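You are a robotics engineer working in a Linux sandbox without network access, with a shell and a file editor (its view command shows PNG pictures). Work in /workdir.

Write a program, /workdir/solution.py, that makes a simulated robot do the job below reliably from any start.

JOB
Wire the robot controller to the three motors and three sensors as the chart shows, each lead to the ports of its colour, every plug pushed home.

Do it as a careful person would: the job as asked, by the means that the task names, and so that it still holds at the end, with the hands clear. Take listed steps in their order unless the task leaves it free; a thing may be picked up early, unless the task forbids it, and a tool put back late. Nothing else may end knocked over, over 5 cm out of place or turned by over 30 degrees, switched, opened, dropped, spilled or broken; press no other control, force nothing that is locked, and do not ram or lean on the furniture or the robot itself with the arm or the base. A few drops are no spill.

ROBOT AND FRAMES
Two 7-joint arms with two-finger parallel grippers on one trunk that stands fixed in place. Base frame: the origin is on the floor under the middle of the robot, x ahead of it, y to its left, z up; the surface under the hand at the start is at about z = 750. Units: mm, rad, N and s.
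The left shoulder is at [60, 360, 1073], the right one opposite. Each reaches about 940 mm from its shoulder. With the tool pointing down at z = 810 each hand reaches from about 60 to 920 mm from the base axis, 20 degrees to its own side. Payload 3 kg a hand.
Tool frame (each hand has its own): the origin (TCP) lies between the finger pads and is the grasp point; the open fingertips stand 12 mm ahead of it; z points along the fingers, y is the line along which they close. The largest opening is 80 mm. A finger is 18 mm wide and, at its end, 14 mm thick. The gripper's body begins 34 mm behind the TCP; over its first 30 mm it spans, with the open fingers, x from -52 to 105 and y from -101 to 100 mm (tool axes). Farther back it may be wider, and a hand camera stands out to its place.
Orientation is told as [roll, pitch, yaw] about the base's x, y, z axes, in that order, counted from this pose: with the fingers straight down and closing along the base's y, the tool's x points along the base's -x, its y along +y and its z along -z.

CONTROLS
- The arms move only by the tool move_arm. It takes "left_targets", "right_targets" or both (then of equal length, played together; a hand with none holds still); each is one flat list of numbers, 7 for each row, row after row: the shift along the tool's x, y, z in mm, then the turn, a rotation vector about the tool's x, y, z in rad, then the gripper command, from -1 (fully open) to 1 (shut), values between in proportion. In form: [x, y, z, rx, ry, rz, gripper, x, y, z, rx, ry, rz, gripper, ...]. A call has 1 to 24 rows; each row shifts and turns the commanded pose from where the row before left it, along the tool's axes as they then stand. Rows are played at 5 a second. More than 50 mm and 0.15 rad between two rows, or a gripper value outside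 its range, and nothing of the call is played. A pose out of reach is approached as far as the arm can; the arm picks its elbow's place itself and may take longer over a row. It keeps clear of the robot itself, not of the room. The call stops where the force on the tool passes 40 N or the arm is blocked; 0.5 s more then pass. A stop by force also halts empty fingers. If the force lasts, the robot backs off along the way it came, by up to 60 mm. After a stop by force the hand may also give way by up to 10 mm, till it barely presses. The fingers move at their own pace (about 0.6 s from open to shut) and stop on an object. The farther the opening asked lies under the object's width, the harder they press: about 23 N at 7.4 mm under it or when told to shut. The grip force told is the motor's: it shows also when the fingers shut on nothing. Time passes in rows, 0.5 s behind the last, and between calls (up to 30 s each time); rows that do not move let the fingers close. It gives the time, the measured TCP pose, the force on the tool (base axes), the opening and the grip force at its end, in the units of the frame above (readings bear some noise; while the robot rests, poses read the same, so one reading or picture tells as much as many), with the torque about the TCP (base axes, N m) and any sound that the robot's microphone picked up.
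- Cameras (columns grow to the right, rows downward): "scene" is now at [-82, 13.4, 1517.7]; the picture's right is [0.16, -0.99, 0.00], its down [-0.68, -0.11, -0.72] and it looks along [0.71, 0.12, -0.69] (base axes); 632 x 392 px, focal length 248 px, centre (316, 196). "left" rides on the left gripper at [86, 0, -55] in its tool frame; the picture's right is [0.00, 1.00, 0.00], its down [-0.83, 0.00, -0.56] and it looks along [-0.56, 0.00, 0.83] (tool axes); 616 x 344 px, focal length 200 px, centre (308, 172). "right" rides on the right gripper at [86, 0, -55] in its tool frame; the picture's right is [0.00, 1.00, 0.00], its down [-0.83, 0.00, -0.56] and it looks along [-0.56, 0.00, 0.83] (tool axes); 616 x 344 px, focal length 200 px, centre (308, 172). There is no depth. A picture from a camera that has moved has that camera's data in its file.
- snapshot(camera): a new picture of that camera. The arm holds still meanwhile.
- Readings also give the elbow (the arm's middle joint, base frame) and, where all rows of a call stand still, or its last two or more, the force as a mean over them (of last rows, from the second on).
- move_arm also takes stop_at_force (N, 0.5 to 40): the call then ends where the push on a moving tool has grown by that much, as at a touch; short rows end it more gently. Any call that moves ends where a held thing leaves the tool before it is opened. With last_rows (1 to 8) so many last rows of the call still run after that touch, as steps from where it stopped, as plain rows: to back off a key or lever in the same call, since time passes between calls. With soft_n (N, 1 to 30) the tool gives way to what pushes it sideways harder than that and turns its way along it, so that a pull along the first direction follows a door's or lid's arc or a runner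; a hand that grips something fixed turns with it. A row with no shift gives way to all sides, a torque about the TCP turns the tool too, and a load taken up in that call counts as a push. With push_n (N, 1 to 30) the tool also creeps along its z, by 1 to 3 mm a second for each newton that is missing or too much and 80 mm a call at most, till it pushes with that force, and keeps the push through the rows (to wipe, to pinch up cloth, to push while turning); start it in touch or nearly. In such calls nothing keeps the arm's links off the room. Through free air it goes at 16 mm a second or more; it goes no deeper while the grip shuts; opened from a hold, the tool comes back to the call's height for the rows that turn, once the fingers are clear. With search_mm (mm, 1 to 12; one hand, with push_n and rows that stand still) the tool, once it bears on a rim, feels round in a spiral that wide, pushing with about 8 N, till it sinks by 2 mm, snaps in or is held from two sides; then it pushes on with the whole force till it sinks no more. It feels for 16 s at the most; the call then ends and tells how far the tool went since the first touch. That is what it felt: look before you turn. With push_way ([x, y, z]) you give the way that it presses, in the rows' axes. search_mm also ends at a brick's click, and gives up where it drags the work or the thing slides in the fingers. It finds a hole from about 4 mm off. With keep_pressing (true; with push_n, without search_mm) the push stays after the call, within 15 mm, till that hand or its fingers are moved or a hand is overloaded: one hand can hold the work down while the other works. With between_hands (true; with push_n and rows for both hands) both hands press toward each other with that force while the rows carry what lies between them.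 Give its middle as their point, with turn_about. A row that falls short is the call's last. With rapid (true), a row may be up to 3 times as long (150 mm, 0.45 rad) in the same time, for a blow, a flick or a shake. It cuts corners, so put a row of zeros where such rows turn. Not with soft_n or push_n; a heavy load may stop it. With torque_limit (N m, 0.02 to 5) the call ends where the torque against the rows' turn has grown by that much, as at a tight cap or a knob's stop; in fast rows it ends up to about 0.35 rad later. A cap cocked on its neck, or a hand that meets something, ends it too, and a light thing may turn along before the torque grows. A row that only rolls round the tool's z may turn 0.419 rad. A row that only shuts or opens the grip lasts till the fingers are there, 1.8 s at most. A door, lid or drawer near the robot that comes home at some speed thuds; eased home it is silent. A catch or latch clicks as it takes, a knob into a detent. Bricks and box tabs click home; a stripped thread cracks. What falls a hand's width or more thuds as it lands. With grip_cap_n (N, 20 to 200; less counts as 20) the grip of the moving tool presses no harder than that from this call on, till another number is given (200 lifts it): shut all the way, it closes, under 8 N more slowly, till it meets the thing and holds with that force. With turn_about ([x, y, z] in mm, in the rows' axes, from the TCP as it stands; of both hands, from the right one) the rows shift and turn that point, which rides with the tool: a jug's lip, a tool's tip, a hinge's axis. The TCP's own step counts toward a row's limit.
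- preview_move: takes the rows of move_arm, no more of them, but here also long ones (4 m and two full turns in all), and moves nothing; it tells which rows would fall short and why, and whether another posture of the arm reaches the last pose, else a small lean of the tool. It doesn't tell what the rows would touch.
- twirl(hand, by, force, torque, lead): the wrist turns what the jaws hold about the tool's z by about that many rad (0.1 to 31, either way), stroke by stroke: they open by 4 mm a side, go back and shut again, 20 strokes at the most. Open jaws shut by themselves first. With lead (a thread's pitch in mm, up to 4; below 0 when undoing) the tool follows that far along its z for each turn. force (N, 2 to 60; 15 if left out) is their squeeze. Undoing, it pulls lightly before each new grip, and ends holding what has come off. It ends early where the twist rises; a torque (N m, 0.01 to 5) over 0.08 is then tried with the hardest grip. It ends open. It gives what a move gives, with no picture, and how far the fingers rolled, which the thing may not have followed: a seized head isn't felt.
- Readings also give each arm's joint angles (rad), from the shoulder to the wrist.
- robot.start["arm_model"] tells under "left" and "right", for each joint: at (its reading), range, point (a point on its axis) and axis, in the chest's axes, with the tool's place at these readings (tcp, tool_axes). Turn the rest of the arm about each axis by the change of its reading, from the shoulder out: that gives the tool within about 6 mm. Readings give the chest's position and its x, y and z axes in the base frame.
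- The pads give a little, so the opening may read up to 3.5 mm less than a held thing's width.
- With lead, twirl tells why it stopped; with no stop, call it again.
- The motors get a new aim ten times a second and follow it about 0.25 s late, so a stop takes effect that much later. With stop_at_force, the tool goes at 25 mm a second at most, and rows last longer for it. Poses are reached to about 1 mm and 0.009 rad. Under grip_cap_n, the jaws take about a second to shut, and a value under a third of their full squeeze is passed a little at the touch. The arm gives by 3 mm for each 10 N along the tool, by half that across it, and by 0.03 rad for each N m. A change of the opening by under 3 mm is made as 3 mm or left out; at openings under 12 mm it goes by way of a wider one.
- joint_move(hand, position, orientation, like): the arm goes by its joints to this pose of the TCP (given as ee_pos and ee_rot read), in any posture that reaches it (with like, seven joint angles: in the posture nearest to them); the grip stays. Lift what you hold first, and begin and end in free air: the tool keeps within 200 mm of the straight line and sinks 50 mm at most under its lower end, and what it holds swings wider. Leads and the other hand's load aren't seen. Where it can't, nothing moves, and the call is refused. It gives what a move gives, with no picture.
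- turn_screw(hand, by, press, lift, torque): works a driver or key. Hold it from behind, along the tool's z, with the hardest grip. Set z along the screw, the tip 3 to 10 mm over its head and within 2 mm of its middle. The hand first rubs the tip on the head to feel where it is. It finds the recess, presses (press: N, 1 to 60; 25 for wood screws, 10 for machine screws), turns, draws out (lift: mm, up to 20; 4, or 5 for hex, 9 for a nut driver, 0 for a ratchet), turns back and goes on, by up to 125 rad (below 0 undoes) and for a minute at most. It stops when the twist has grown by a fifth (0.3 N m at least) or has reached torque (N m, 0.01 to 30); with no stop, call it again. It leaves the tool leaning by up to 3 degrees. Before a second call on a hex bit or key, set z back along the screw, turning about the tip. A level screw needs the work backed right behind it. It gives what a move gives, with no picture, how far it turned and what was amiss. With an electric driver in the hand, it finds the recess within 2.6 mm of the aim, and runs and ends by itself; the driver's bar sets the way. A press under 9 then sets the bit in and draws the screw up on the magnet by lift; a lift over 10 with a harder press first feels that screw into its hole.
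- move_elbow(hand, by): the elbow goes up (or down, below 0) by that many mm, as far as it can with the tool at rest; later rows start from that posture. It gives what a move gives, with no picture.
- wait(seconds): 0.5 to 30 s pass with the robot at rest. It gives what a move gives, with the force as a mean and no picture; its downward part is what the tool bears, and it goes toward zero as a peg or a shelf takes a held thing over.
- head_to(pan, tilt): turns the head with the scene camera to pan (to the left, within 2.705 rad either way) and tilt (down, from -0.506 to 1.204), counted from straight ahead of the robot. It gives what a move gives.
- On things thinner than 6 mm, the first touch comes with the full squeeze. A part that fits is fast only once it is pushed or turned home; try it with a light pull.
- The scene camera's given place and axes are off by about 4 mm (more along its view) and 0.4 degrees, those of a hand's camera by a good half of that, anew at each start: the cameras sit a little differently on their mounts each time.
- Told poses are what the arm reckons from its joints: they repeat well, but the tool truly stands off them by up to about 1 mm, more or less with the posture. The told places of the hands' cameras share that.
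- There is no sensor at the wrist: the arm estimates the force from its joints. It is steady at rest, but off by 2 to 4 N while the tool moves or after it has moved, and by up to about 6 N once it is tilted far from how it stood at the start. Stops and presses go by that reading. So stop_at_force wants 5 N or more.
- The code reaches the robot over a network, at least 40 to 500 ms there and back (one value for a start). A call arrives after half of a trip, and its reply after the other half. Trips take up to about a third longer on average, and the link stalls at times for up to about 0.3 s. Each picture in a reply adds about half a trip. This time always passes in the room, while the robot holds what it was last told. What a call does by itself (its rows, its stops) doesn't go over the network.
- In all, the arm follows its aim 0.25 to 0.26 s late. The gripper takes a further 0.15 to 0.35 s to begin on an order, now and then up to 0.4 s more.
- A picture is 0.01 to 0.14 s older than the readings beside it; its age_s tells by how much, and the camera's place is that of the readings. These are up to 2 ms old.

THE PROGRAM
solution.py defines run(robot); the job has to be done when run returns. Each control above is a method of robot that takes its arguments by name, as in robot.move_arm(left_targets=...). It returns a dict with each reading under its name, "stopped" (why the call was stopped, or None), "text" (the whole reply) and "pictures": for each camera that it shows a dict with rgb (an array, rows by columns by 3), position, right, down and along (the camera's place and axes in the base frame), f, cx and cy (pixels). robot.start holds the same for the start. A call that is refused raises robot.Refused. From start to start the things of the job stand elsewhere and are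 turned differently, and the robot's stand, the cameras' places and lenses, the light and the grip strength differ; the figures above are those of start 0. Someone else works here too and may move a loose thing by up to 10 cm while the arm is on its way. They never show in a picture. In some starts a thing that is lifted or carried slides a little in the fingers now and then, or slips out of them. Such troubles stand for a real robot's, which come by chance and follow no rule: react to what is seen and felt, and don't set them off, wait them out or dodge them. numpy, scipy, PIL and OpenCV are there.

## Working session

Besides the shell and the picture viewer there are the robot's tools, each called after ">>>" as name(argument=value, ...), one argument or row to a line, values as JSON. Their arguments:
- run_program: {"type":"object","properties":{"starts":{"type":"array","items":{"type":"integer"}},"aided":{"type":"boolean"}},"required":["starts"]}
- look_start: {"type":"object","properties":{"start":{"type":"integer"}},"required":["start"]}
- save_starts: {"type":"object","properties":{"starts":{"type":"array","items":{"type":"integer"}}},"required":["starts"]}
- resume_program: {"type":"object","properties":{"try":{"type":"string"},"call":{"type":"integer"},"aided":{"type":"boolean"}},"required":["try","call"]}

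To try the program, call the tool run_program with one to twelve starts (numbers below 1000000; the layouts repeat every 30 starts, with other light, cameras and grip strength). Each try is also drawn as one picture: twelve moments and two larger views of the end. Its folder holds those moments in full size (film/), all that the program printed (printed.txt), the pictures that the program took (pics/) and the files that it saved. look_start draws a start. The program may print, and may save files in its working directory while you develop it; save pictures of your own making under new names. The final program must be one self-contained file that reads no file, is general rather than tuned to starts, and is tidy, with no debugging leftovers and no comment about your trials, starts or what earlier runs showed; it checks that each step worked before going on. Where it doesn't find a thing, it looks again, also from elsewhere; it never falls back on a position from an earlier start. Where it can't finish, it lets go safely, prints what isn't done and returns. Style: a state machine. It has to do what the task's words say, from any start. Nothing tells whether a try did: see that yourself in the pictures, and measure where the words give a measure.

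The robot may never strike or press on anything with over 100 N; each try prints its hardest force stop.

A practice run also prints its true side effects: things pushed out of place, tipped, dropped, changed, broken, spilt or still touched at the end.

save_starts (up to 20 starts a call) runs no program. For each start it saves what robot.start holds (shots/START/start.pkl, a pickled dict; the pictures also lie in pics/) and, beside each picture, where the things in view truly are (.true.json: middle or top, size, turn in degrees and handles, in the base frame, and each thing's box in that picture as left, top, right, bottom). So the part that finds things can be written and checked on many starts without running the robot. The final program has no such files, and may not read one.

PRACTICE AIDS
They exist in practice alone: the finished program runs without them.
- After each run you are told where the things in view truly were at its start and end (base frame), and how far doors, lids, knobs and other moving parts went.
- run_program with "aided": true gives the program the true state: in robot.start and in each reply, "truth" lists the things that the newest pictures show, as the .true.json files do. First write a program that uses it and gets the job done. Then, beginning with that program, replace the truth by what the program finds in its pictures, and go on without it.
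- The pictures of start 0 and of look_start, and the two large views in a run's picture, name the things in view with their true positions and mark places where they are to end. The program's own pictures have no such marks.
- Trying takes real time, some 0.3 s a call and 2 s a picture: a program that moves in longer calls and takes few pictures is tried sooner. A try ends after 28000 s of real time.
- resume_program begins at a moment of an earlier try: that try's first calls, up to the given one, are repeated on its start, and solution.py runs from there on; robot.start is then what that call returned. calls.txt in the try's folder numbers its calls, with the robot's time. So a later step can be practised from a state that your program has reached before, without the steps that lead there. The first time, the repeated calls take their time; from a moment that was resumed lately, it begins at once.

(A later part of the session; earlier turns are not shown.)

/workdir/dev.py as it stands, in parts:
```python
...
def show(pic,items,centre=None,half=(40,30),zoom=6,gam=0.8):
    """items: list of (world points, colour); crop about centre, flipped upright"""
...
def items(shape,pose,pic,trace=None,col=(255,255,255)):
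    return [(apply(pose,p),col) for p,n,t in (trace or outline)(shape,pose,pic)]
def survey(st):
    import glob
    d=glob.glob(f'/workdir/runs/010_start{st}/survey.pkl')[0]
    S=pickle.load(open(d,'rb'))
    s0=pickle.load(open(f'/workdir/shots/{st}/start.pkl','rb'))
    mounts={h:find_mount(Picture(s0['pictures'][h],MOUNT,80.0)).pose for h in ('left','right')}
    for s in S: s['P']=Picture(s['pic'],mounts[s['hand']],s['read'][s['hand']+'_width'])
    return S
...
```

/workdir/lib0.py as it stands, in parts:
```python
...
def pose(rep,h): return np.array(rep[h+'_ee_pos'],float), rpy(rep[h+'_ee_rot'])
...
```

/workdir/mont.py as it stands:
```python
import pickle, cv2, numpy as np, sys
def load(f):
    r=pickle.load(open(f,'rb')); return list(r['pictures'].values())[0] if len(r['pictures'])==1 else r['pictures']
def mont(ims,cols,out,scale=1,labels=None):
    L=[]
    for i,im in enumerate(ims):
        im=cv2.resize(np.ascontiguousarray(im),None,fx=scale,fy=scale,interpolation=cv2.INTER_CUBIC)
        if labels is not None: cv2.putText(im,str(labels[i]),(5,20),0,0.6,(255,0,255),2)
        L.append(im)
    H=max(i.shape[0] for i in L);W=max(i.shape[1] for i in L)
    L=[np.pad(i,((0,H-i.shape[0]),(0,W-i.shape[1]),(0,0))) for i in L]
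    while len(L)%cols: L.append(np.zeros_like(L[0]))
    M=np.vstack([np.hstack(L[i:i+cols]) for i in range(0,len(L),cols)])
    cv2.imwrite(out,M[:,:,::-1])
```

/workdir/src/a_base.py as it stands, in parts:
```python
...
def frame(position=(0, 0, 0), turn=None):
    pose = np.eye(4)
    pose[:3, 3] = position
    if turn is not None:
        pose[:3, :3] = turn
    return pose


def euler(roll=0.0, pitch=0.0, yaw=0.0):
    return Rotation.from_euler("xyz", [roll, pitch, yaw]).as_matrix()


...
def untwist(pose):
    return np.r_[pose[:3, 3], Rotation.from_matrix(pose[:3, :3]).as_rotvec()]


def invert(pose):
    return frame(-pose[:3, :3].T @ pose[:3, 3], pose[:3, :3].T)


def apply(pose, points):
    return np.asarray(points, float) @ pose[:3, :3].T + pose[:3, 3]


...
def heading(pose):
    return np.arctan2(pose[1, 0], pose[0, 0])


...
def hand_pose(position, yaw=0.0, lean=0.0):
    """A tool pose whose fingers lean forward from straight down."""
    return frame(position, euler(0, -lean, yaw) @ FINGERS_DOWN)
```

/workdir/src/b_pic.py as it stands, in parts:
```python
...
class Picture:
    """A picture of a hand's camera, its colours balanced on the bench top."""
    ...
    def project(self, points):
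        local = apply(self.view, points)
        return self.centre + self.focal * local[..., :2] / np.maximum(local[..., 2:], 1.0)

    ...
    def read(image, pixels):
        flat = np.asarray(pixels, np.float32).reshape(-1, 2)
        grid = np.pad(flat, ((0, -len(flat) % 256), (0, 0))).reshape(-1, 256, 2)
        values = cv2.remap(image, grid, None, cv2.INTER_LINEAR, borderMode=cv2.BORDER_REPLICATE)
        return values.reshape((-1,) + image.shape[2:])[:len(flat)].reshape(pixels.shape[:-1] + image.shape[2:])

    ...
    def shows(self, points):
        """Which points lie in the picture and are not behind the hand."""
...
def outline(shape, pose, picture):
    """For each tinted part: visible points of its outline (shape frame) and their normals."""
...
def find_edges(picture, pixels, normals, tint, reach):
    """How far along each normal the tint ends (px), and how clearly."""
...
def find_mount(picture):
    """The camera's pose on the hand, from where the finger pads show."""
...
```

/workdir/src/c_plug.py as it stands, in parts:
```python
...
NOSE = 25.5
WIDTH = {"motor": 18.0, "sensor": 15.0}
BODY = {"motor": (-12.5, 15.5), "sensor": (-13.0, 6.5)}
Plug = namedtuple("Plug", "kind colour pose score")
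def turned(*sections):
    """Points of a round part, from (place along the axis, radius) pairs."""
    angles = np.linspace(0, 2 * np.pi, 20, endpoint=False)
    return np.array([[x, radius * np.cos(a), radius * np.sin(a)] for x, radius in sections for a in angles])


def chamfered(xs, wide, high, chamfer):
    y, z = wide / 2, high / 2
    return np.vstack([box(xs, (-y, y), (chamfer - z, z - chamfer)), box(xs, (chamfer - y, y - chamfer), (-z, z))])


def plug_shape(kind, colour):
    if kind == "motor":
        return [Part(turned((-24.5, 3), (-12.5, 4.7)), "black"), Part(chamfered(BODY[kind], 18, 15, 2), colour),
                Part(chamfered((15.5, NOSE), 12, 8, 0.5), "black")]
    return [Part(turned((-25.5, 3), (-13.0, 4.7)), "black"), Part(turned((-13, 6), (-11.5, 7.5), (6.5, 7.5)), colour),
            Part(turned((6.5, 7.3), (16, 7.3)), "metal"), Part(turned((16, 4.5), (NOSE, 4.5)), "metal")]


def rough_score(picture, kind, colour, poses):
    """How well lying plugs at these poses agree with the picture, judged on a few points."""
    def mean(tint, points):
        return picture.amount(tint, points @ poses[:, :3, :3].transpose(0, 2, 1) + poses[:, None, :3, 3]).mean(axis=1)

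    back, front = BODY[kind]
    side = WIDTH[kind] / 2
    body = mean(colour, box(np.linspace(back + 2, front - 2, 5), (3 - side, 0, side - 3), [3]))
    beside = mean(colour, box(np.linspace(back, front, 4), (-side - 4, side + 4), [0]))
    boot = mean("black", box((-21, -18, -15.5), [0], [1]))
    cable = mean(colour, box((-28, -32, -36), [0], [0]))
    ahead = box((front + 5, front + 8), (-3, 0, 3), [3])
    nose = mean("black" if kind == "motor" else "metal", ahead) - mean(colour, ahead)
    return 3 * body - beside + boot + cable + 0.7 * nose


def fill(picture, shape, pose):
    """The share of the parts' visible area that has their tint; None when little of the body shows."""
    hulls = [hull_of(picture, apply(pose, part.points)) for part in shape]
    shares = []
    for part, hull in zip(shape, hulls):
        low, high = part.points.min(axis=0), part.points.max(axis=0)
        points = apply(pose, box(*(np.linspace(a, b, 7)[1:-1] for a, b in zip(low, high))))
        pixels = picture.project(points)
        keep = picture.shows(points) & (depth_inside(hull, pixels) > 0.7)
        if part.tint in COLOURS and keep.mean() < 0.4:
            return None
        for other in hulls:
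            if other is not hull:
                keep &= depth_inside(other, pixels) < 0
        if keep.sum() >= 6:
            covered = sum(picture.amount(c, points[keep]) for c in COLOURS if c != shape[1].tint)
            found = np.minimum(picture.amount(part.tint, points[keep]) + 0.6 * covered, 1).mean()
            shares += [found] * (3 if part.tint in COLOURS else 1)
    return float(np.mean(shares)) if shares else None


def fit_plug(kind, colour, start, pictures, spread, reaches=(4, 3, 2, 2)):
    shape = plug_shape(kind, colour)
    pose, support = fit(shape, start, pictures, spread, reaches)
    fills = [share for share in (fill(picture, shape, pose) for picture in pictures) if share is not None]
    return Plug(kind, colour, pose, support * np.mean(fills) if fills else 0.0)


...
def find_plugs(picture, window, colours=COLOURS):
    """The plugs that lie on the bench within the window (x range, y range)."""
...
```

```bash
cd /workdir && cat > /tmp/t2.py <<'E'
from dev import *
from mont import load
s0=pickle.load(open('shots/0/start.pkl','rb'))
M={h:find_mount(Picture(s0['pictures'][h],MOUNT,80.0)).pose for h in ('left','right')}
ims=[];lab=[]
for i in range(23):
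    r=pickle.load(open(f'runs/004_start0/e{i}.pkl','rb'))
    h=list(r['pictures'])[0]
    p=Picture(r['pictures'][h],M[h],80.0)
    P=find_plugs(p,((420,790),(-650,650)))
    P=[q for q in P if np.linalg.norm(q.pose[:3,3]-p.place)<150 and q.score>0.3]
    print(i,h,p.place,[(q.kind[0],q.colour[0],round(q.score,2),q.pose[:3,3].round(1).tolist()) for q in P])
    for q in P[:2]:
        if len(ims)<20:
            ims.append(show(p,items(plug_shape(q.kind,q.colour),q.pose,p),q.pose[:3,3],(45,45),4)); lab.append(f'{i} {q.score:.2f}')
mont(ims,5,'v/a.png',1,lab)
E
python /tmp/t2.py
```

```text
0 right [ 602.13 -229.91  930.85] []
1 right [ 647.63 -230.42  844.84] [('s', 'b', np.float64(0.62), [680.7, -189.5, 757.9]), ('s', 'b', np.float64(0.58), [701.5, -148.9, 756.9])]
2 right [ 602.53 -160.21  930.15] []
3 right [ 647.33 -159.41  845.95] [('s', 'b', np.float64(0.7), [680.6, -189.1, 757.9]), ('s', 'b', np.float64(0.67), [701.0, -149.2, 756.9]), ('s', 'y', np.float64(0.61), [700.6, -92.9, 758.7]), ('s', 'y', np.float64(0.55), [687.7, -56.6, 758.7])]
4 right [602.43 -91.32 930.45] []
5 right [647.23 -90.01 844.95] [('s', 'y', np.float64(0.67), [687.8, -56.4, 758.1]), ('s', 'y', np.float64(0.65), [701.2, -93.5, 757.4]), ('s', 'b', np.float64(0.6), [701.1, -149.7, 757.5]), ('s', 'b', np.float64(0.55), [681.1, -189.0, 758.1])]
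6 right [602.53  -1.02 929.44] []
7 right [646.83  -0.42 845.65] [('s', 'r', np.float64(0.67), [744.2, 42.3, 757.9]), ('s', 'r', np.float64(0.65), [730.8, 84.2, 758.2]), ('s', 'y', np.float64(0.61), [701.7, -94.5, 757.7]), ('s', 'y', np.float64(0.58), [688.6, -57.1, 756.8])]
8 right [602.73  59.89 929.64] []
9 right [647.53  60.29 846.85] [('s', 'r', np.float64(0.75), [744.6, 42.0, 757.6]), ('s', 'r', np.float64(0.68), [731.3, 84.2, 757.7])]
10 right [602.13 130.49 930.55] []
11 right [646.33 129.59 845.55] [('m', 'b', np.float64(0.75), [679.3, 179.4, 758.0]), ('s', 'r', np.float64(0.61), [731.5, 83.8, 757.3]), ('m', 'b', np.float64(0.35), [664.1, 138.2, 757.6])]
12 right [652.5   16.83 840.58] [('s', 'r', np.float64(0.7), [744.1, 42.2, 757.8]), ('s', 'r', np.float64(0.6), [731.6, 84.6, 757.6]), ('s', 'y', np.float64(0.53), [688.1, -56.2, 758.3])]
13 left [606.24 178.09 927.07] []
14 left [650.93 178.08 841.57] [('m', 'b', np.float64(0.72), [679.1, 181.0, 755.8]), ('s', 'r', np.float64(0.57), [730.5, 84.7, 756.1])]
15 left [605.33 248.55 925.49] []
16 left [650.91 248.09 842.26] [('m', 'y', np.float64(0.62), [684.5, 323.5, 756.7]), ('m', 'b', np.float64(0.57), [678.3, 181.8, 758.5]), ('m', 'y', np.float64(0.5), [668.0, 282.2, 758.4])]
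17 left [605.13 318.69 925.57] []
18 left [650.5  319.17 842.26] [('m', 'y', np.float64(0.74), [684.7, 323.6, 755.6])]
19 left [605.51 388.18 925.76] []
20 left [649.94 387.95 841.29] [('m', 'r', np.float64(0.62), [730.4, 464.1, 757.0]), ('m', 'r', np.float64(0.57), [715.1, 422.9, 757.0]), ('m', 'y', np.float64(0.5), [685.5, 321.5, 754.8])]
21 left [597.73 214.03 836.11] [('m', 'b', np.float64(0.65), [661.0, 140.1, 756.5]), ('m', 'b', np.float64(0.63), [679.0, 180.4, 756.6]), ('m', 'y', np.float64(0.48), [666.7, 284.8, 755.6])]
22 right [ 599.51 -222.2   954.63] []
```

View /workdir/v/a.png

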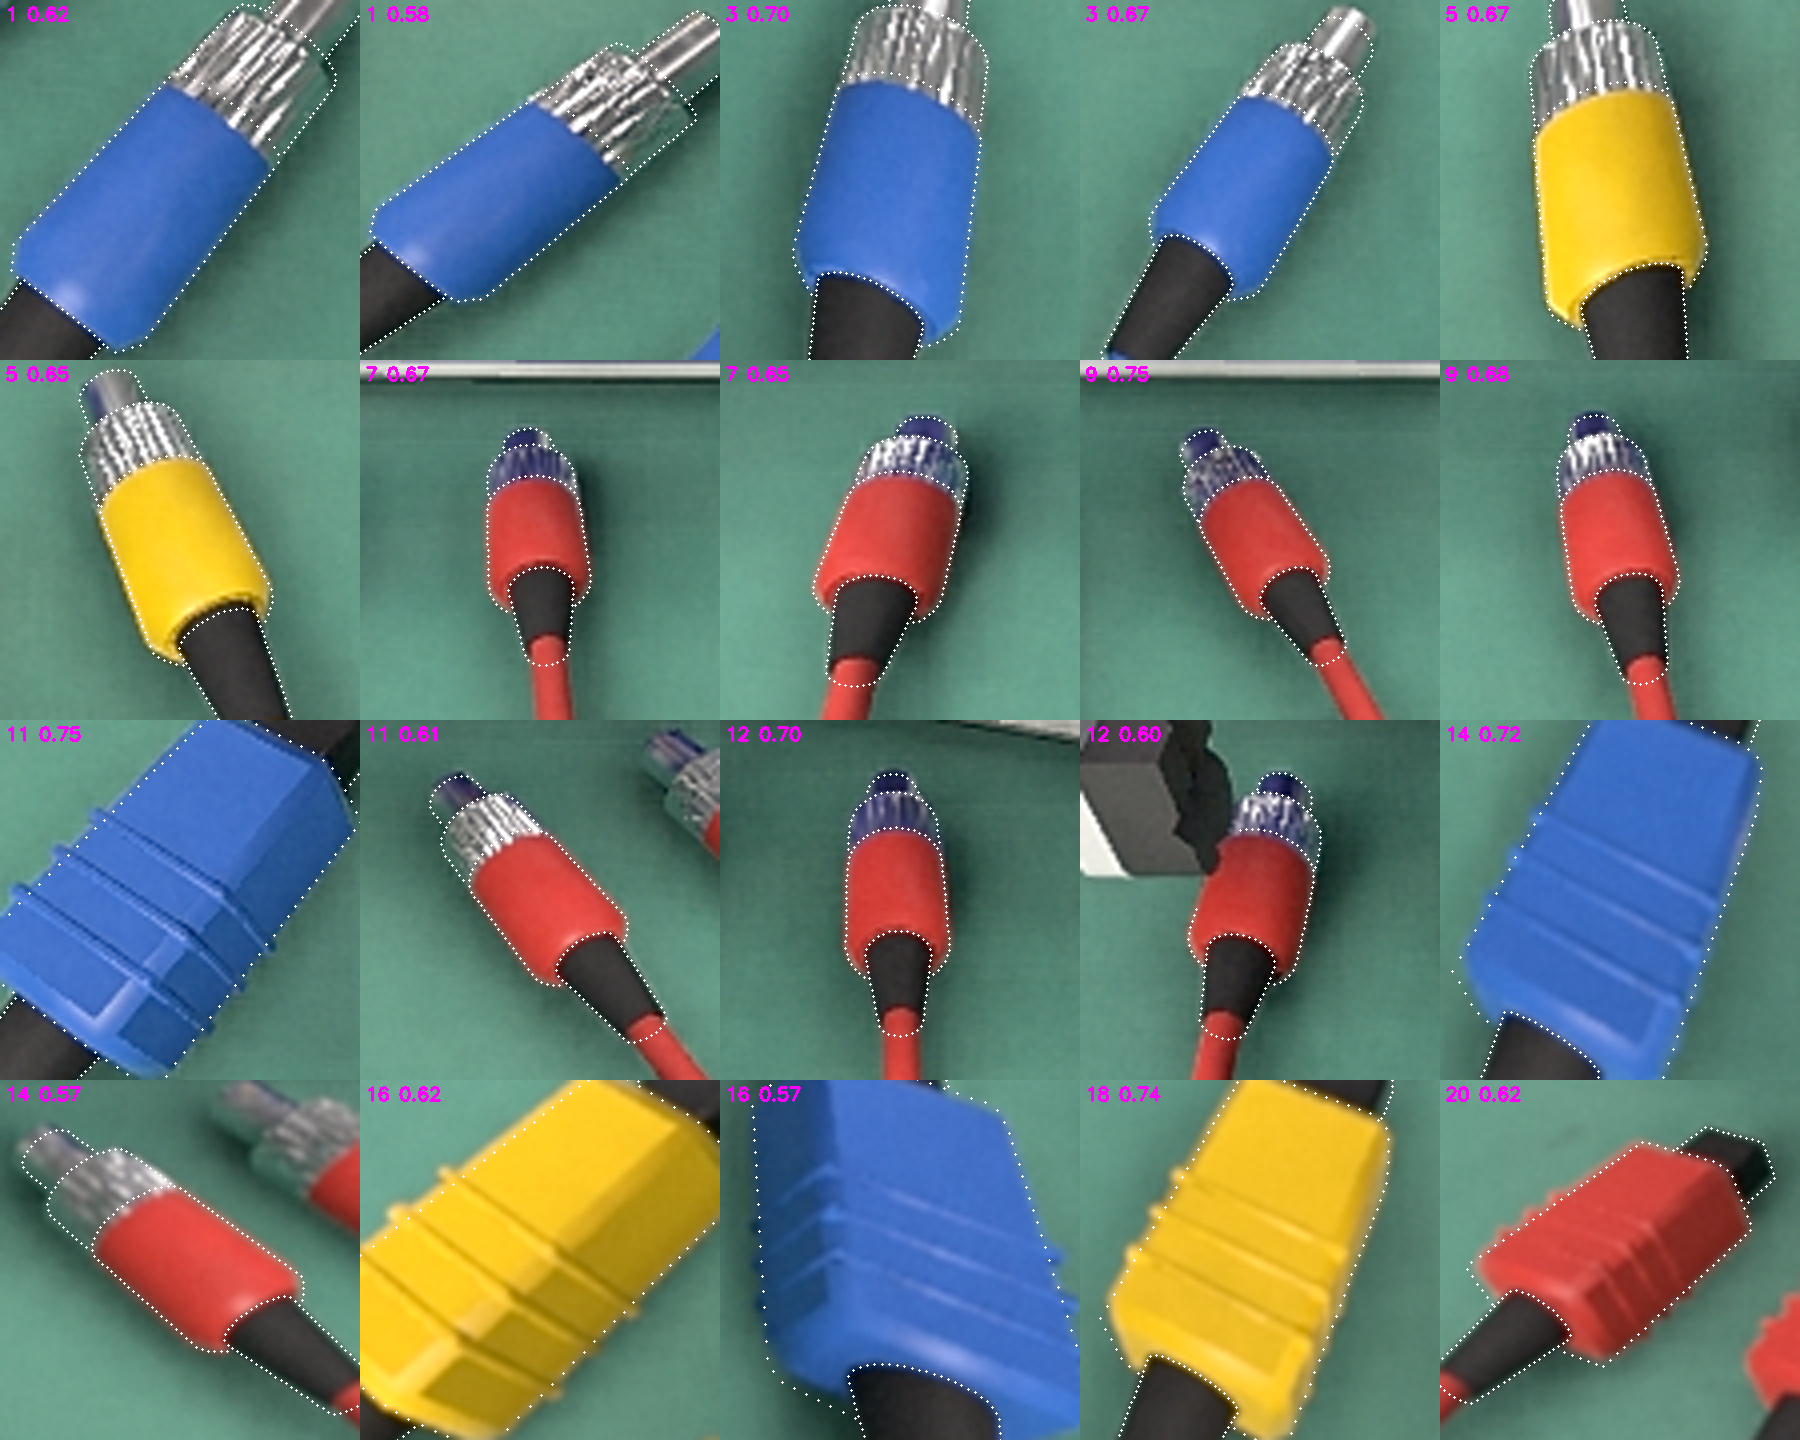

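```bash
cd /workdir && cat > /tmp/t3.py <<'E'
from dev import *
import dev
from mont import load
s0=pickle.load(open('shots/0/start.pkl','rb'))
M={h:find_mount(Picture(s0['pictures'][h],MOUNT,80.0)).pose for h in ('left','right')}
obs={'motor':[],'sensor':[]}
for i in range(23):
    r=pickle.load(open(f'runs/004_start0/e{i}.pkl','rb'))
    h=list(r['pictures'])[0]
    p=Picture(r['pictures'][h],M[h],80.0)
    for q in find_plugs(p,((420,790),(-650,650))):
        if np.linalg.norm(q.pose[:3,3]-p.place)<190 and q.score>0.45: obs[q.kind].append((p,q))
print({k:len(v) for k,v in obs.items()})
def mshape(v,c):
    b,f,ch,rb,fb,r0,r1,bs,nw,nh,ne,gr=v
    body=np.vstack([chamfered([b],18-2*rb,15-2*rb,max(ch-0.6*rb,0.2)),chamfered([b+rb,f-fb],18+gr,15+gr,ch),chamfered([f],18-2*fb,15-2*fb,max(ch-0.6*fb,0.2))])
    return [Part(turned((bs-12,2.5),(bs,2.5)),None),Part(turned((bs,r0),(b,r1)),'black'),Part(body,c),Part(chamfered((f,ne),nw,nh,0.5),'black')]
def sshape(v,c):
    b,f,rb,rr,r0,r1,bs,kr,ke,nr,ne=v
    return [Part(turned((bs-12,2.5),(bs,2.5)),None),Part(turned((bs,r0),(b,r1)),'black'),Part(turned((b,7.5-rr),(b+rb,7.5),(f,7.5)),c),Part(turned((f,kr),(ke,kr)),'metal'),Part(turned((ke,nr),(ne,nr)),'metal')]
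def cost(mk,v,O,poses,refit):
    tot=0
    for k,(p,q) in enumerate(O):
        sh=mk(v,q.colour)
        if refit: poses[k]=fit(sh,poses[k],[p],[3,3,3,.05,.03,.1],(2,2),prior=q.pose).pose
        ms=[];ws=[]
        for pts,n,t in outline(sh,poses[k],p):
            m,w=find_edges(p,p.project(apply(poses[k],pts)),n,t,3); ms.append(m);ws.append(w)
        m=np.concatenate(ms);w=np.concatenate(ws)
        tot+=np.sum(w*np.exp(-m**2/0.8))/np.sum(w)
    return tot/len(O)
for kind,mk,v in [('motor',mshape,[-12.5,15.5,2,1.5,0.5,3,4.7,-24.5,12,8,25.5,0]),('sensor',sshape,[-13,6.5,1.5,1.5,3,4.7,-25.5,7.3,16,4.5,25.5])]:
    O=obs[kind][:14]; poses=[q.pose for p,q in O]; v=np.array(v,float)
    for st in (0.6,0.4,0.3,0.2):
        best=cost(mk,v,O,poses,True)
        for i in range(len(v)):
            for d in (st,-st):
                u=v.copy();u[i]+=d
                c=cost(mk,u,O,poses,False)
                if c>best: best,v=c,u; break
        print(kind,round(best,3),v)
    print(np.array([P[2,3] for P in poses]))
E
python /tmp/t3.py
```

```text
{'motor': 20, 'sensor': 24}
motor 0.806 [-12.5  15.5   2.    1.5   0.5   3.    4.7 -24.5  11.4   8.   25.5   0. ]
motor 0.819 [-12.5  15.5   1.6   1.5   0.5   3.    4.7 -24.5  11.4   7.6  25.5   0. ]
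motor 0.843 [-12.5  15.5   1.6   1.5   0.8   3.    4.7 -24.5  11.4   7.6  25.5   0. ]
motor 0.845 [-12.5  15.5   1.6   1.7   0.8   3.    4.7 -24.3  11.4   7.4  25.5   0. ]
[756.58 758.44 755.27 756.06 755.96 755.84 757.74 757.71 757.58 756.67 756.4  756.35 756.75 756.56]
sensor 0.74 [-13.    5.9   2.1   1.5   3.    4.7 -25.5   7.3  16.    4.5  25.5]
sensor 0.774 [-13.    5.5   2.1   1.5   3.    4.7 -25.1   7.3  15.6   4.5  25.9]
sensor 0.812 [-13.    5.2   2.1   1.8   3.    4.7 -25.1   7.3  15.3   4.5  26.2]
sensor 0.835 [-13.    5.2   2.1   1.8   3.    4.7 -24.9   7.5  15.1   4.5  26. ]
[757.59 757.15 758.94 757.98 760.16 759.27 759.24 759.01 758.95 758.2  758.51 758.96 759.06 758.7 ]
```

```bash
cd /workdir && python - <<'E'
s=open('src/c_plug.py').read()
old=s[s.index('def chamfered'):s.index('def rough_score')]
new='''def squared(*sections):
    """Points of a square part, from (place along the axis, width, height, chamfer) sections."""
    return np.vstack([box([x], (cut_y - wide / 2, wide / 2 - cut_y), (cut_z - high / 2, high / 2 - cut_z))
                      for x, wide, high, chamfer in sections for cut_y, cut_z in ((0, chamfer), (chamfer, 0))])


def plug_shape(kind, colour):
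    """Cable end, black boot, coloured body and nose."""
    back, front = BODY[kind]
    tail = [Part(turned((back - 26, 2.5), (back - 12, 2.5)), None), Part(turned((back - 12, 3), (back, 4.7)), "black")]
    if kind == "motor":
        body = squared((back, 14.6, 11.6, 0.6), (back + 1.7, 18, 15, 1.6), (front - 0.8, 18, 15, 1.6), (front, 16.4, 13.4, 1.1))
        return tail + [Part(body, colour), Part(squared((front, 11.5, 7.5, 0.5), (NOSE, 11.5, 7.5, 0.5)), "black")]
    return tail + [Part(turned((back, 5.7), (back + 2.1, 7.5), (front, 7.5)), colour),
                   Part(turned((front, 7.5), (15.2, 7.5)), "metal"), Part(turned((15.2, 4.5), (NOSE, 4.5)), "metal")]


'''
s=s.replace(old,new).replace('(-13.0, 6.5)','(-13.0, 5.2)')
s=s.replace('''def fill(picture, shape, pose):''','''def fill(picture, shape, pose, colour):''').replace('if c != shape[1].tint','if c != colour').replace('fill(picture, shape, pose) for','fill(picture, shape, pose, colour) for')
s=s.replace('''        if keep.sum() >= 6:''','''        if part.tint and keep.sum() >= 6:''')
open('src/c_plug.py','w').write(s)
E
cat > /tmp/t4.py <<'E'
from dev import *
s0=pickle.load(open('shots/0/start.pkl','rb'))
M={h:find_mount(Picture(s0['pictures'][h],MOUNT,80.0)).pose for h in ('left','right')}
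def rect(p,y0,x=796,res=0.15):
    y,z=np.meshgrid(y0-np.arange(-20,20,res),835-np.arange(0,52,res))
    X=np.stack([np.full_like(y,x),y,z],-1)
    q=p.project(X).astype(np.float32)
    im=cv2.remap((np.clip(p.rgb/1.9,0,1)**.8*255).astype(np.uint8),q[...,0],q[...,1],cv2.INTER_CUBIC)
    return im
ims=[];lab=[]
for i,y0 in [(1,-234.6),(3,-159.6),(5,-84.6),(7,20.4),(9,54.4),(9,88.4),(11,122.4),(11,156.4),(14,190.4),(18,292.5),(20,367.5),(20,442.5)]:
    r=pickle.load(open(f'runs/004_start0/e{i}.pkl','rb'))
    h=list(r['pictures'])[0]
    p=Picture(r['pictures'][h],M[h],80.0)
    ims.append(rect(p,y0)); lab.append(f'{i} {y0}')
mont(ims,6,'v/a.png',1,lab)
E
python /tmp/t4.py
```

```text
(no output)
```

View /workdir/v/a.png

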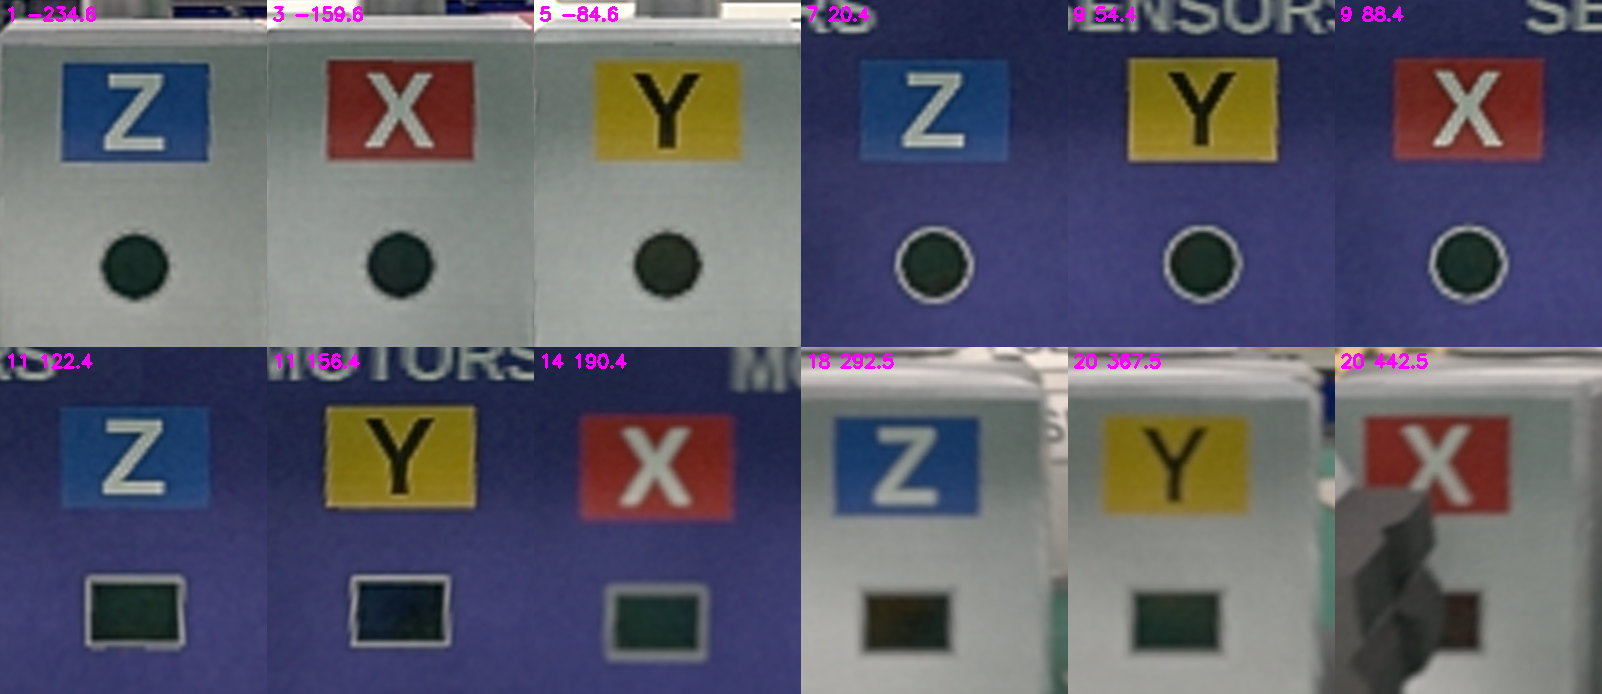

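```bash
cd /workdir && cat > src/d_rig.py <<'E'


# ---------------------------------------------------------------- the controller, motors and sensors

LABEL_RISE = 23.2
HOME = 16.0
HOLE = {"motor": box([0], (-6.5, 6.5), (-4.5, 4.5)), "sensor": turned((0, 5.0))}


@dataclass(eq=False)
class Port:
    kind: str
    colour: str
    pose: np.ndarray
    on_controller: bool
    wired: bool = False
    misses: int = 0

    def seat(self, short=0.0):
        """The pose of a plug that is that far short of home."""
        return self.pose @ frame([-HOME - short, 0, 0])

    def __str__(self):
        return f"{self.colour} {self.kind} lead at the {'controller' if self.on_controller else self.kind}"


def label_shape(colour):
    return [Part(box([0], (-11, 11), (LABEL_RISE - 7.5, LABEL_RISE + 7.5)), colour)]


def label_spots(pictures, colour):
    """Places of ports whose label would explain a patch of this colour in the pictures."""
    xs, ys = np.arange(560.0, 960.0, 4.0), np.arange(-700.0, 700.0, 2.0)
    heights = PORT_Z + LABEL_RISE + np.array([-11.5, -4.5, 0, 4.5, 11.5])
    grid = np.stack(np.meshgrid(xs, ys, heights, indexing="ij"), -1)
    total, views = 0.0, 0.0
    for picture in pictures:
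        amount = picture.amount(colour, grid)
        band, border = amount[..., 1:4].mean(axis=-1), amount[..., [0, 4]].mean(axis=-1)
        inside = np.mean([np.roll(band, k, axis=1) for k in (-4, -3, 3, 4)], axis=0)
        beside = np.mean([np.roll(band, k, axis=1) for k in (-8, 8)], axis=0)
        offset = grid[:, :, 2] - picture.place
        seen = picture.shows(grid[:, :, 2]) & (np.abs(offset[..., 1]) < 1.1 * offset[..., 0])
        seen = uniform_filter1d(seen.astype(float), 13, axis=1) > 0.99
        total = total + seen * (inside - beside - uniform_filter1d(border, 9, axis=1))
        views = views + seen
    response = cv2.GaussianBlur((total / (views + 0.3)).astype(np.float32), None, 1.0)
    peaks = (response > 0.25) & (response >= cv2.dilate(response, np.ones((15, 15), np.uint8)))
    return [(response[i, j], np.array([xs[i], ys[j], PORT_Z])) for i, j in zip(*np.nonzero(peaks))]


def squareness(pictures, pose):
    """How much darker the corners of a square hole at this port are than its surroundings."""
    shares = []
    for picture in pictures:
        def light(points):
            return picture.read(picture.rgb, picture.project(apply(pose, points))).mean()

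        if picture.shows(apply(pose, box([0], (-9, 9), (-7, 7)))).all():
            shares.append((light(box([0], (-3, 3), (-5.5, 5.5))) - light(box([0], (-5.3, 5.3), (-2, 2))))
                          / light(box([0], (-9, 9), (-7, 7))))
    return np.mean(shares) if shares else 0.0


def find_ports(pictures):
    """The twelve ports from left to right, or None unless all are found."""
    spots = {colour: label_spots(pictures, colour) for colour in COLOURS}

    def along_line(x, slope):
        near = {colour: [spot for spot in spots[colour] if abs(spot[1][0] - x - slope * spot[1][1]) < 14] for colour in COLOURS}
        return [(colour, *spot) for colour in COLOURS for spot in sorted(near[colour], key=lambda s: -s[0])[:4]]

    row = max((along_line(x, slope) for x in np.arange(560, 960, 5) for slope in np.linspace(-0.2, 0.2, 11)),
              key=lambda labels: sum(response for _, response, _ in labels))
    if len(row) < 12:
        return None
    row.sort(key=lambda label: -label[2][1])
    colours, places = [label[0] for label in row], np.array([label[2] for label in row])
    if any(set(colours[first:first + 3]) != set(COLOURS) for first in (0, 3, 6, 9)):
        return None
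    for spread in ([5, 3, 0.5], [0.3, 2, 0.5]):
        slope, x = np.polyfit(places[:, 1], places[:, 0], 1)
        starts = [frame([x + slope * y, y, PORT_Z], euler(yaw=-np.arctan(slope))) for y in places[:, 1]]
        poses = [fit(label_shape(colour), start, pictures, spread + [1e-4] * 3, (4, 3, 2)).pose
                 for colour, start in zip(colours, starts)]
        places = np.array([pose[:3, 3] for pose in poses])
    square = np.array([squareness(pictures, pose) for pose in poses])
    kinds = KINDS if square[:6].sum() > square[6:].sum() else KINDS[::-1]
    return [Port(kinds[index // 6], colour, pose, 3 <= index < 9) for index, (colour, pose) in enumerate(zip(colours, poses))]
E
cat > /tmp/t5.py <<'E'
from dev import *
import time
for st in (1,2,12,23,25):
    S=survey(st)
    P=[s['P'] for s in S if s['tag']=='rig']
    t=time.time(); R=find_ports(P)
    print(st,round(time.time()-t,1))
    if R is None: print({c:[(round(a,2),b[:2]) for a,b in label_spots(P,c)] for c in COLOURS}); continue
    X=np.array([p.pose[:3,3] for p in R]); c=X[:,1].mean()
    print(''.join(p.colour[0]+p.kind[0]+' ' for p in R),np.degrees(heading(R[0].pose)).round(2),c.round(1));print(X[:,0]);print(X[:,1]-c);print(X[:,2]);print(np.array([squareness(P,p.pose) for p in R]))
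E
python /tmp/t5.py
```

```text
1 0.9
rm ym bm rm ym bm rs ys bs ys rs bs  -0.04 55.8
[793.63 793.58 793.54 793.41 793.35 793.48 793.41 793.38 793.42 793.27 793.16 793.2 ]
[ 339.46  264.5   189.68   84.76   51.02   16.86  -17.11  -50.99  -84.92 -189.7  -264.36 -339.21]
[795.25 795.36 795.36 795.28 795.14 795.18 795.25 795.16 795.2  795.35 795.31 795.07]
[ 0.37  0.44  0.52  0.5   0.32  0.36 -0.05 -0.04 -0.03  0.12  0.07  0.13]
2 0.8
rm ym bm rm ym bm rs ys bs ys rs bs  -0.2 55.3
[796.14 795.88 795.75 795.28 795.16 795.32 795.18 795.   794.97 794.36 793.94 793.82]
[ 341.21  265.59  190.46   85.04   51.29   16.83  -17.34  -51.24  -85.36 -190.67 -265.31 -340.49]
[794.32 794.52 794.99 794.8  794.58 795.06 795.   795.01 795.23 795.45 794.87 795.63]
[ 0.55  0.44  0.43  0.36  0.39  0.26  0.   -0.02 -0.06  0.04  0.09  0.05]
12 0.8
rm ym bm rm ym bm rs ys bs ys rs bs  -0.04 -43.8
[744.25 744.2  744.28 744.13 744.09 744.12 743.96 743.89 743.82 743.8  743.78 743.87]
[ 340.3   265.02  190.12   84.72   50.81   16.89  -17.36  -51.4   -85.6  -189.89 -264.58 -339.03]
[794.03 794.58 794.36 794.36 794.19 794.3  794.36 794.25 794.4  794.54 794.5  794.66]
[ 0.65  0.66  0.66  0.64  0.79  0.85 -0.1  -0.16 -0.1   0.16  0.17  0.16]
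23 0.5
{'red': [(np.float32(0.53), array([ 792., -306.])), (np.float32(0.59), array([792., -60.])), (np.float32(0.66), array([792.,  42.])), (np.float32(0.61), array([792., 296.])), (np.float32(0.47), array([ 932., -304.])), (np.float32(0.48), array([ 936., -206.])), (np.float32(0.38), array([ 940., -474.]))], 'yellow': [(np.float32(0.65), array([792., -94.])), (np.float32(0.46), array([792., 222.])), (np.float32(0.68), array([796.,   8.]))], 'blue': [(np.float32(0.56), array([ 792., -382.])), (np.float32(0.52), array([ 792., -126.])), (np.float32(0.63), array([792., -26.])), (np.float32(0.52), array([792., 146.]))]}
25 0.8
rm ym bm rm ym bm rs ys bs ys rs bs  -0.11 -94.7
[695.01 694.86 694.65 694.41 694.71 694.66 694.54 694.4  694.29 694.13 693.89 693.72]
[ 340.32  265.11  190.11   85.13   50.74   16.67  -17.24  -51.31  -85.47 -189.88 -264.72 -339.45]
[794.59 794.78 794.54 794.76 794.69 794.77 794.74 794.74 794.87 795.03 795.05 795.16]
[ 0.64  0.71  0.69  1.1   0.86  0.82 -0.13 -0.18 -0.08  0.12  0.16  0.1 ]
```

```bash
cd /workdir && cat > /tmp/t6.py <<'E'
from dev import *
s0=pickle.load(open('shots/0/start.pkl','rb'))
M={h:find_mount(Picture(s0['pictures'][h],MOUNT,80.0)).pose for h in ('left','right')}
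ims=[];lab=[]
for f,kind,col,w,y in [('runs/008_start0/red1','sensor','red',14.1,88.4),('runs/008_start0/red2','sensor','red',14.1,88.4),('runs/008_start0/red3','sensor','red',14.1,88.4),('runs/008_start0/red4','sensor','red',14.1,88.4),('runs/008_start0/blu1','motor','blue',17.5,122.4),('runs/008_start0/blu2','motor','blue',17.5,122.4),('runs/008_start0/blu3','motor','blue',17.5,122.4),('runs/008_start0/blu4','motor','blue',17.5,122.4)]:
    r=pickle.load(open(f+'.pkl','rb')); h=list(r['pictures'])[0]
    p=Picture(r['pictures'][h],M[h],w)
    held=invert(hand_pose([-1,0,8],0,np.radians(18)))
    q=fit_plug(kind,col,p.tool@held,[p],[4,0.5,3,0.02,0.1,0.01],(6,5,4,3,2,2))
    L=fit(label_shape(col),frame([796,y,PORT_Z]),[p],[2,3,2,1e-4,1e-4,1e-4],(6,4,3,2))
    print(f[-4:],'score %.2f'%q.score,q.pose[:3,3],np.degrees(untwist(q.pose)[3:]),'rel',untwist(invert(p.tool@held)@q.pose)[:3],'label %.2f'%L.support,L.pose[:3,3],'nose-port',apply(q.pose,[NOSE,0,0])-L.pose[:3,3])
    ims.append(show(p,items(plug_shape(kind,col),q.pose,p)+items(label_shape(col),L.pose,p),q.pose[:3,3]+[0,0,12],(40,62),5)); lab.append(f[-4:])
mont(ims,4,'v/a.png',1,lab)
E
python /tmp/t6.py
```

```text
red1 score 0.70 [728.84  84.75 757.49] [-0.18  0.13 17.28] rel [-2.48 -0.02  0.12] label 0.00 [796.   88.4 795.4] nose-port [-42.81   3.93 -37.98]
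red2 score 0.59 [751.    88.85 795.38] [-0.03  0.03  0.75] rel [-2.81 -0.1   0.24] label 0.99 [793.06  89.78 794.36] nose-port [-16.56  -0.59   1.  ]
red3 score 0.61 [762.14  88.45 795.27] [-0.12  0.8   0.27] rel [-3.1  -0.09  0.26] label 0.98 [793.25  89.76 794.25] nose-port [-5.61 -1.19  0.66]
red4 score 0.57 [778.39  89.85 794.88] [0.23 0.2  0.21] rel [-2.62  0.    0.18] label 0.97 [793.43  89.96 794.14] nose-port [10.47 -0.01  0.65]
blu1 score 0.87 [677.9  180.75 757.26] [ -0.13   0.59 -25.01] rel [-2.57 -0.06 -1.5 ] label 0.00 [796.  122.4 795.4] nose-port [-94.99  47.58 -38.38]
blu2 score 0.84 [749.9  122.11 794.83] [-0.01  0.63 -0.16] rel [-2.74 -0.02 -1.48] label 0.74 [794.28 123.65 794.01] nose-port [-18.88  -1.61   0.54]
blu3 score 0.92 [762.44 122.75 794.61] [-0.24  0.9  -0.03] rel [-3.08  0.   -1.51] label 0.83 [793.65 123.86 794.38] nose-port [-5.72 -1.12 -0.16]
blu4 score 0.89 [777.7  123.09 794.95] [-0.04  1.14  0.09] rel [-3.21 -0.05 -1.42] label 0.74 [794.19 123.54 794.2 ] nose-port [ 9.01 -0.41  0.24]
```

View /workdir/v/a.png

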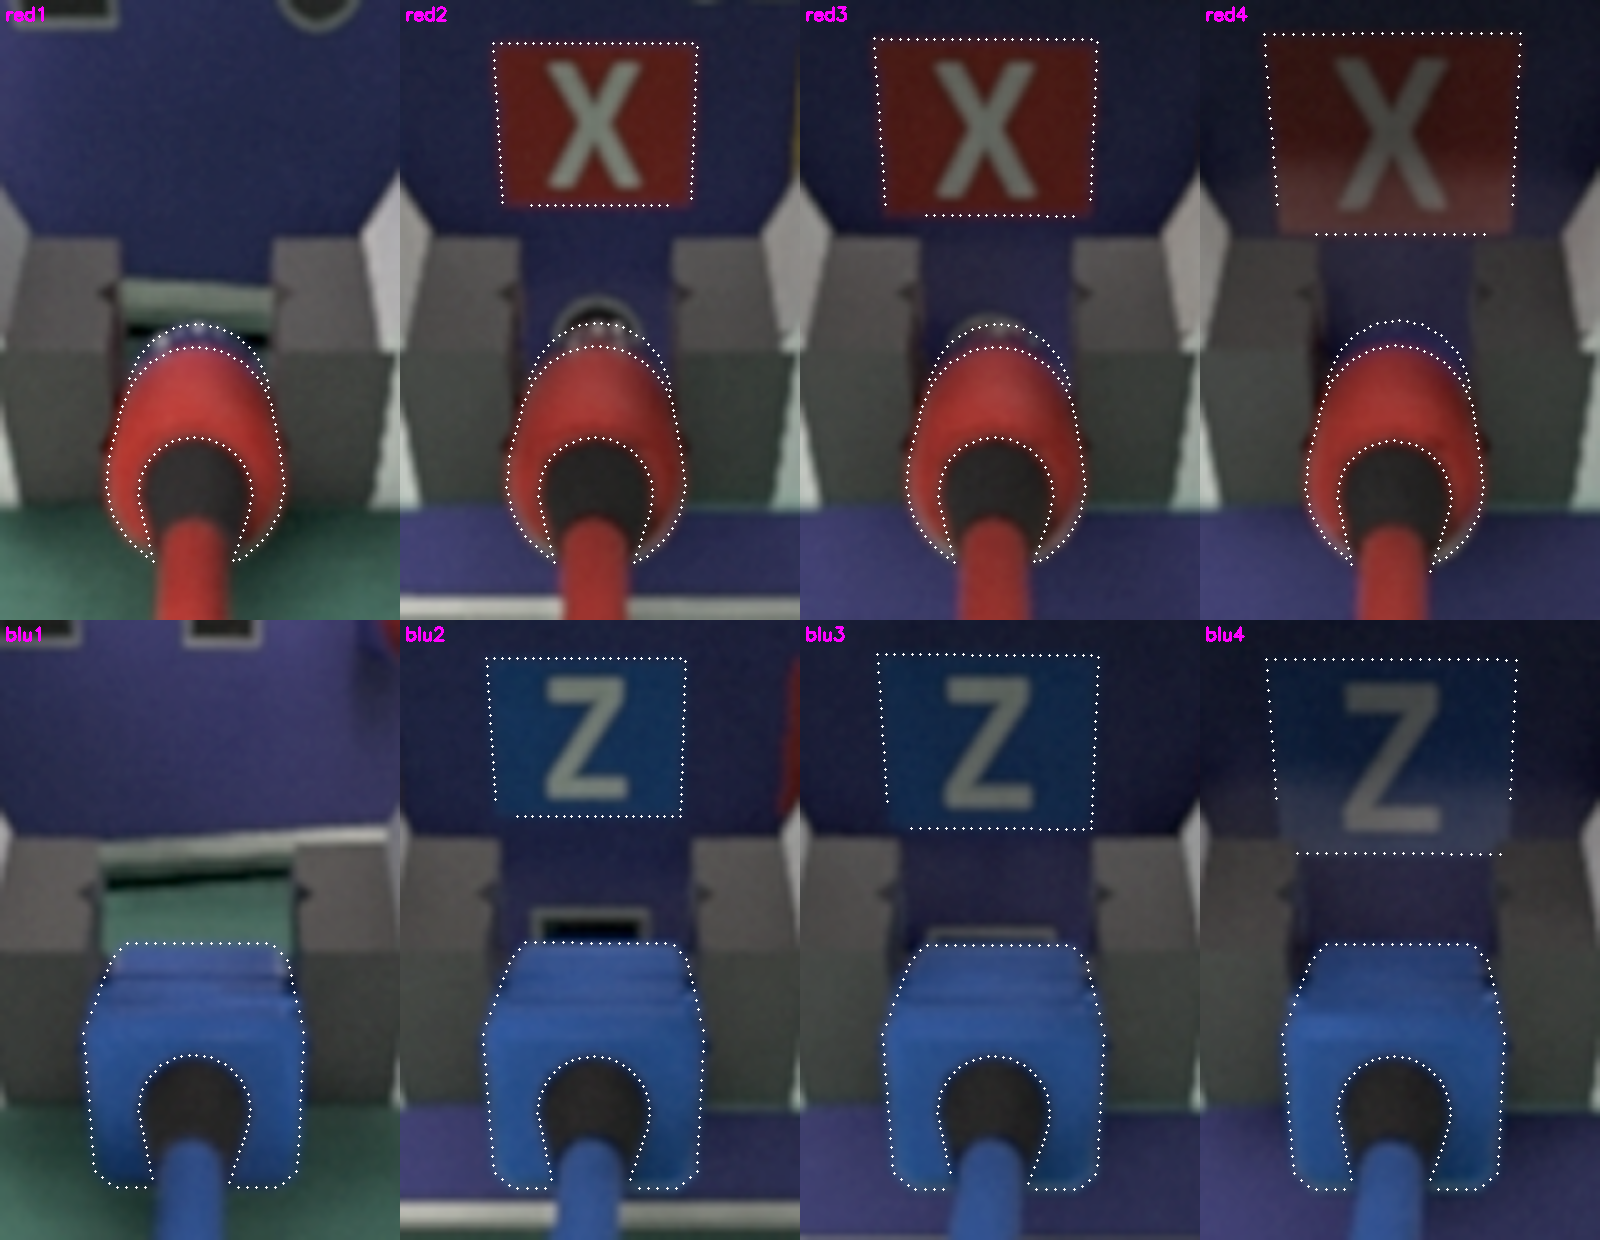

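```bash
cd /workdir && python - <<'E'
import pickle,numpy as np
for s in range(0,30,4):
    r=pickle.load(open(f'shots/{s}/start.pkl','rb'))
    print(s,r['chest position'],r['left_ee_pos'],r['right_ee_pos'],r['left_width'],r['right_width'],r['pictures']['left']['f'],r['pictures']['left']['rgb'].shape, r.get('stopped','nokey'))
print(list(r))
E
grep -h "stop\|Stop" runs/00[5-9]*/printed.txt | cut -c1-330 | head -20; grep -h "push_n" runs/00*/printed.txt | cut -c1-420 | head
```

```text
0 [0.3, -0.0, 1073.0] [475.0, 249.1, 1114.2] [678.4, -163.4, 1061.9] 80.0 80.0 200.3 (344, 616, 3) None
4 [-0.0, 0.0, 1073.1] [547.1, 304.3, 1124.6] [562.9, -250.9, 1051.5] 80.0 80.0 200.3 (344, 616, 3) None
8 [0.0, 0.0, 1072.9] [549.8, 294.7, 1056.1] [524.6, -168.3, 1122.8] 79.9 79.9 200.3 (344, 616, 3) None
12 [0.1, -0.0, 1072.8] [514.1, 142.8, 1056.2] [520.5, -221.4, 1096.8] 80.0 80.0 200.3 (344, 616, 3) None
16 [0.1, -0.1, 1073.1] [510.3, 267.8, 1082.7] [628.8, -188.2, 1087.3] 80.1 80.1 200.3 (344, 616, 3) None
20 [0.0, 0.2, 1073.0] [572.0, 295.0, 1040.8] [516.2, -164.4, 1127.2] 80.0 80.0 200.3 (344, 616, 3) None
24 [0.1, 0.2, 1073.0] [485.5, 193.8, 1097.3] [645.4, -244.4, 1092.9] 80.0 80.0 200.3 (344, 616, 3) None
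28 [-0.0, -0.0, 1073.1] [503.4, 164.7, 1029.9] [543.3, -292.7, 1095.8] 80.0 80.0 200.3 (344, 616, 3) None
['stopped', 'text', 'time', 'left_ee_pos', 'left_ee_rot', 'left_contact_force', 'left_ft_torque', 'left_width', 'left_finger_force', 'left_joint angles', 'left_elbow', 'right_ee_pos', 'right_ee_rot', 'right_contact_force', 'right_ft_torque', 'right_width', 'right_finger_force', 'right_joint angles', 'right_elbow', 'chest position', 'chest axes', 'head pan, tilt', 'pictures', 'arm_model']
rel [0, 0, -10] {'stop_at_force': 6} [728.5, 83.8, 764.9] [0.0, -0.269, 0.293] [-0.3, -0.1, 0.9] 28.3 0.4 stopped in row 2 (right hand): the force on the tool changed by as much as was asked; the commanded pose now lies on the row's line, as far along as the tool got 30.9 ["stopped in row 2 (right hand): the force on the tool ch
rel [2, 0, 0] {'stop_at_force': 30} [767.0, 88.3, 802.9] [0.002, -0.26, 0.003] [-1.0, -0.6, 0.9] 14.1 23.0 None 46.6 []
rel [2, 0, 0] {'stop_at_force': 30} [768.6, 88.6, 803.6] [0.003, -0.26, 0.005] [-0.6, 0.9, -0.3] 14.1 23.0 None 47.6 []
rel [2, 0, 0] {'stop_at_force': 30} [770.1, 88.6, 803.6] [0.002, -0.26, 0.003] [-4.0, -0.5, -0.9] 14.1 23.0 None 48.5 []
rel [2, 0, 0] {'stop_at_force': 30} [772.2, 88.4, 803.6] [0.003, -0.26, 0.005] [-5.4, 2.1, -1.5] 14.1 23.3 None 49.4 []
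rel [2, 0, 0] {'stop_at_force': 30} [773.2, 88.6, 803.5] [0.001, -0.258, 0.003] [-10.2, -0.3, -0.3] 14.1 23.0 None 50.4 []
rel [2, 0, 0] {'stop_at_force': 30} [774.4, 88.8, 803.5] [0.001, -0.257, 0.002] [-13.6, -1.6, 1.5] 14.1 23.2 None 51.3 []
rel [2, 0, 0] {'stop_at_force': 30} [774.6, 88.8, 803.4] [0.003, -0.262, 0.002] [-11.1, 0.9, 0.1] 14.1 22.8 None 52.3 []
rel [2, 0, 0] {'stop_at_force': 30} [774.6, 88.7, 803.4] [0.002, -0.262, 0.002] [-10.8, 1.2, 0.1] 14.1 23.2 None 53.2 []
rel [20, 0, 0] {'stop_at_force': 28} [774.4, 88.6, 803.7] [0.002, -0.255, 0.005] F [-11.9, -1.6, -0.1] 14.1 22.6 49.5 []
rel [10, 0, 0] {'stop_at_force': 28} [776.1, 88.5, 803.5] [0.005, -0.26, 0.003] F [-8.1, 1.0, -1.4] 14.1 22.8 52.6 []
rel [-20, 0, 0] {'stop_at_force': 30} [752.5, 86.3, 803.8] [0.004, -0.264, -0.002] F [-0.4, -0.6, -0.5] 14.1 22.8 61.2 []
rel [0, 0, 0] {'push_n': 10} [773.8, 88.8, 803.6] [0.002, -0.258, 0.002] F [-10.9, -1.4, 0.2] 14.1 22.7 49.6 []
rel [0, 0, 0] {'push_n': 15} [774.6, 88.6, 803.8] [0.002, -0.256, 0.002] F [-12.1, -2.4, 1.3] 14.1 23.1 51.5 []
rel [0, 0, 0] {'push_n': 20} [775.6, 88.7, 803.5] [0.002, -0.262, 0.002] F [-9.7, -0.4, 0.1] 14.1 23.0 52.8 []
rel [0, 0, 0] {'push_n': 25} [775.7, 88.6, 803.5] [0.004, -0.262, 0.004] F [-7.2, 1.0, 0.0] 14.1 22.6 54.1 []
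rel [0, 0, 0] {'push_n': 30} [775.8, 88.5, 803.5] [0.005, -0.264, 0.007] F [-4.6, 4.3, -2.1] 14.1 23.1 55.4 []
rel [0, 0, 0] {'push_n': 28, 'keep_pressing': True} [776.4, 88.4, 803.5] [0.007, -0.26, 0.007] F [-8.1, 3.2, -1.4] 14.1 22.7 53.9 []
```

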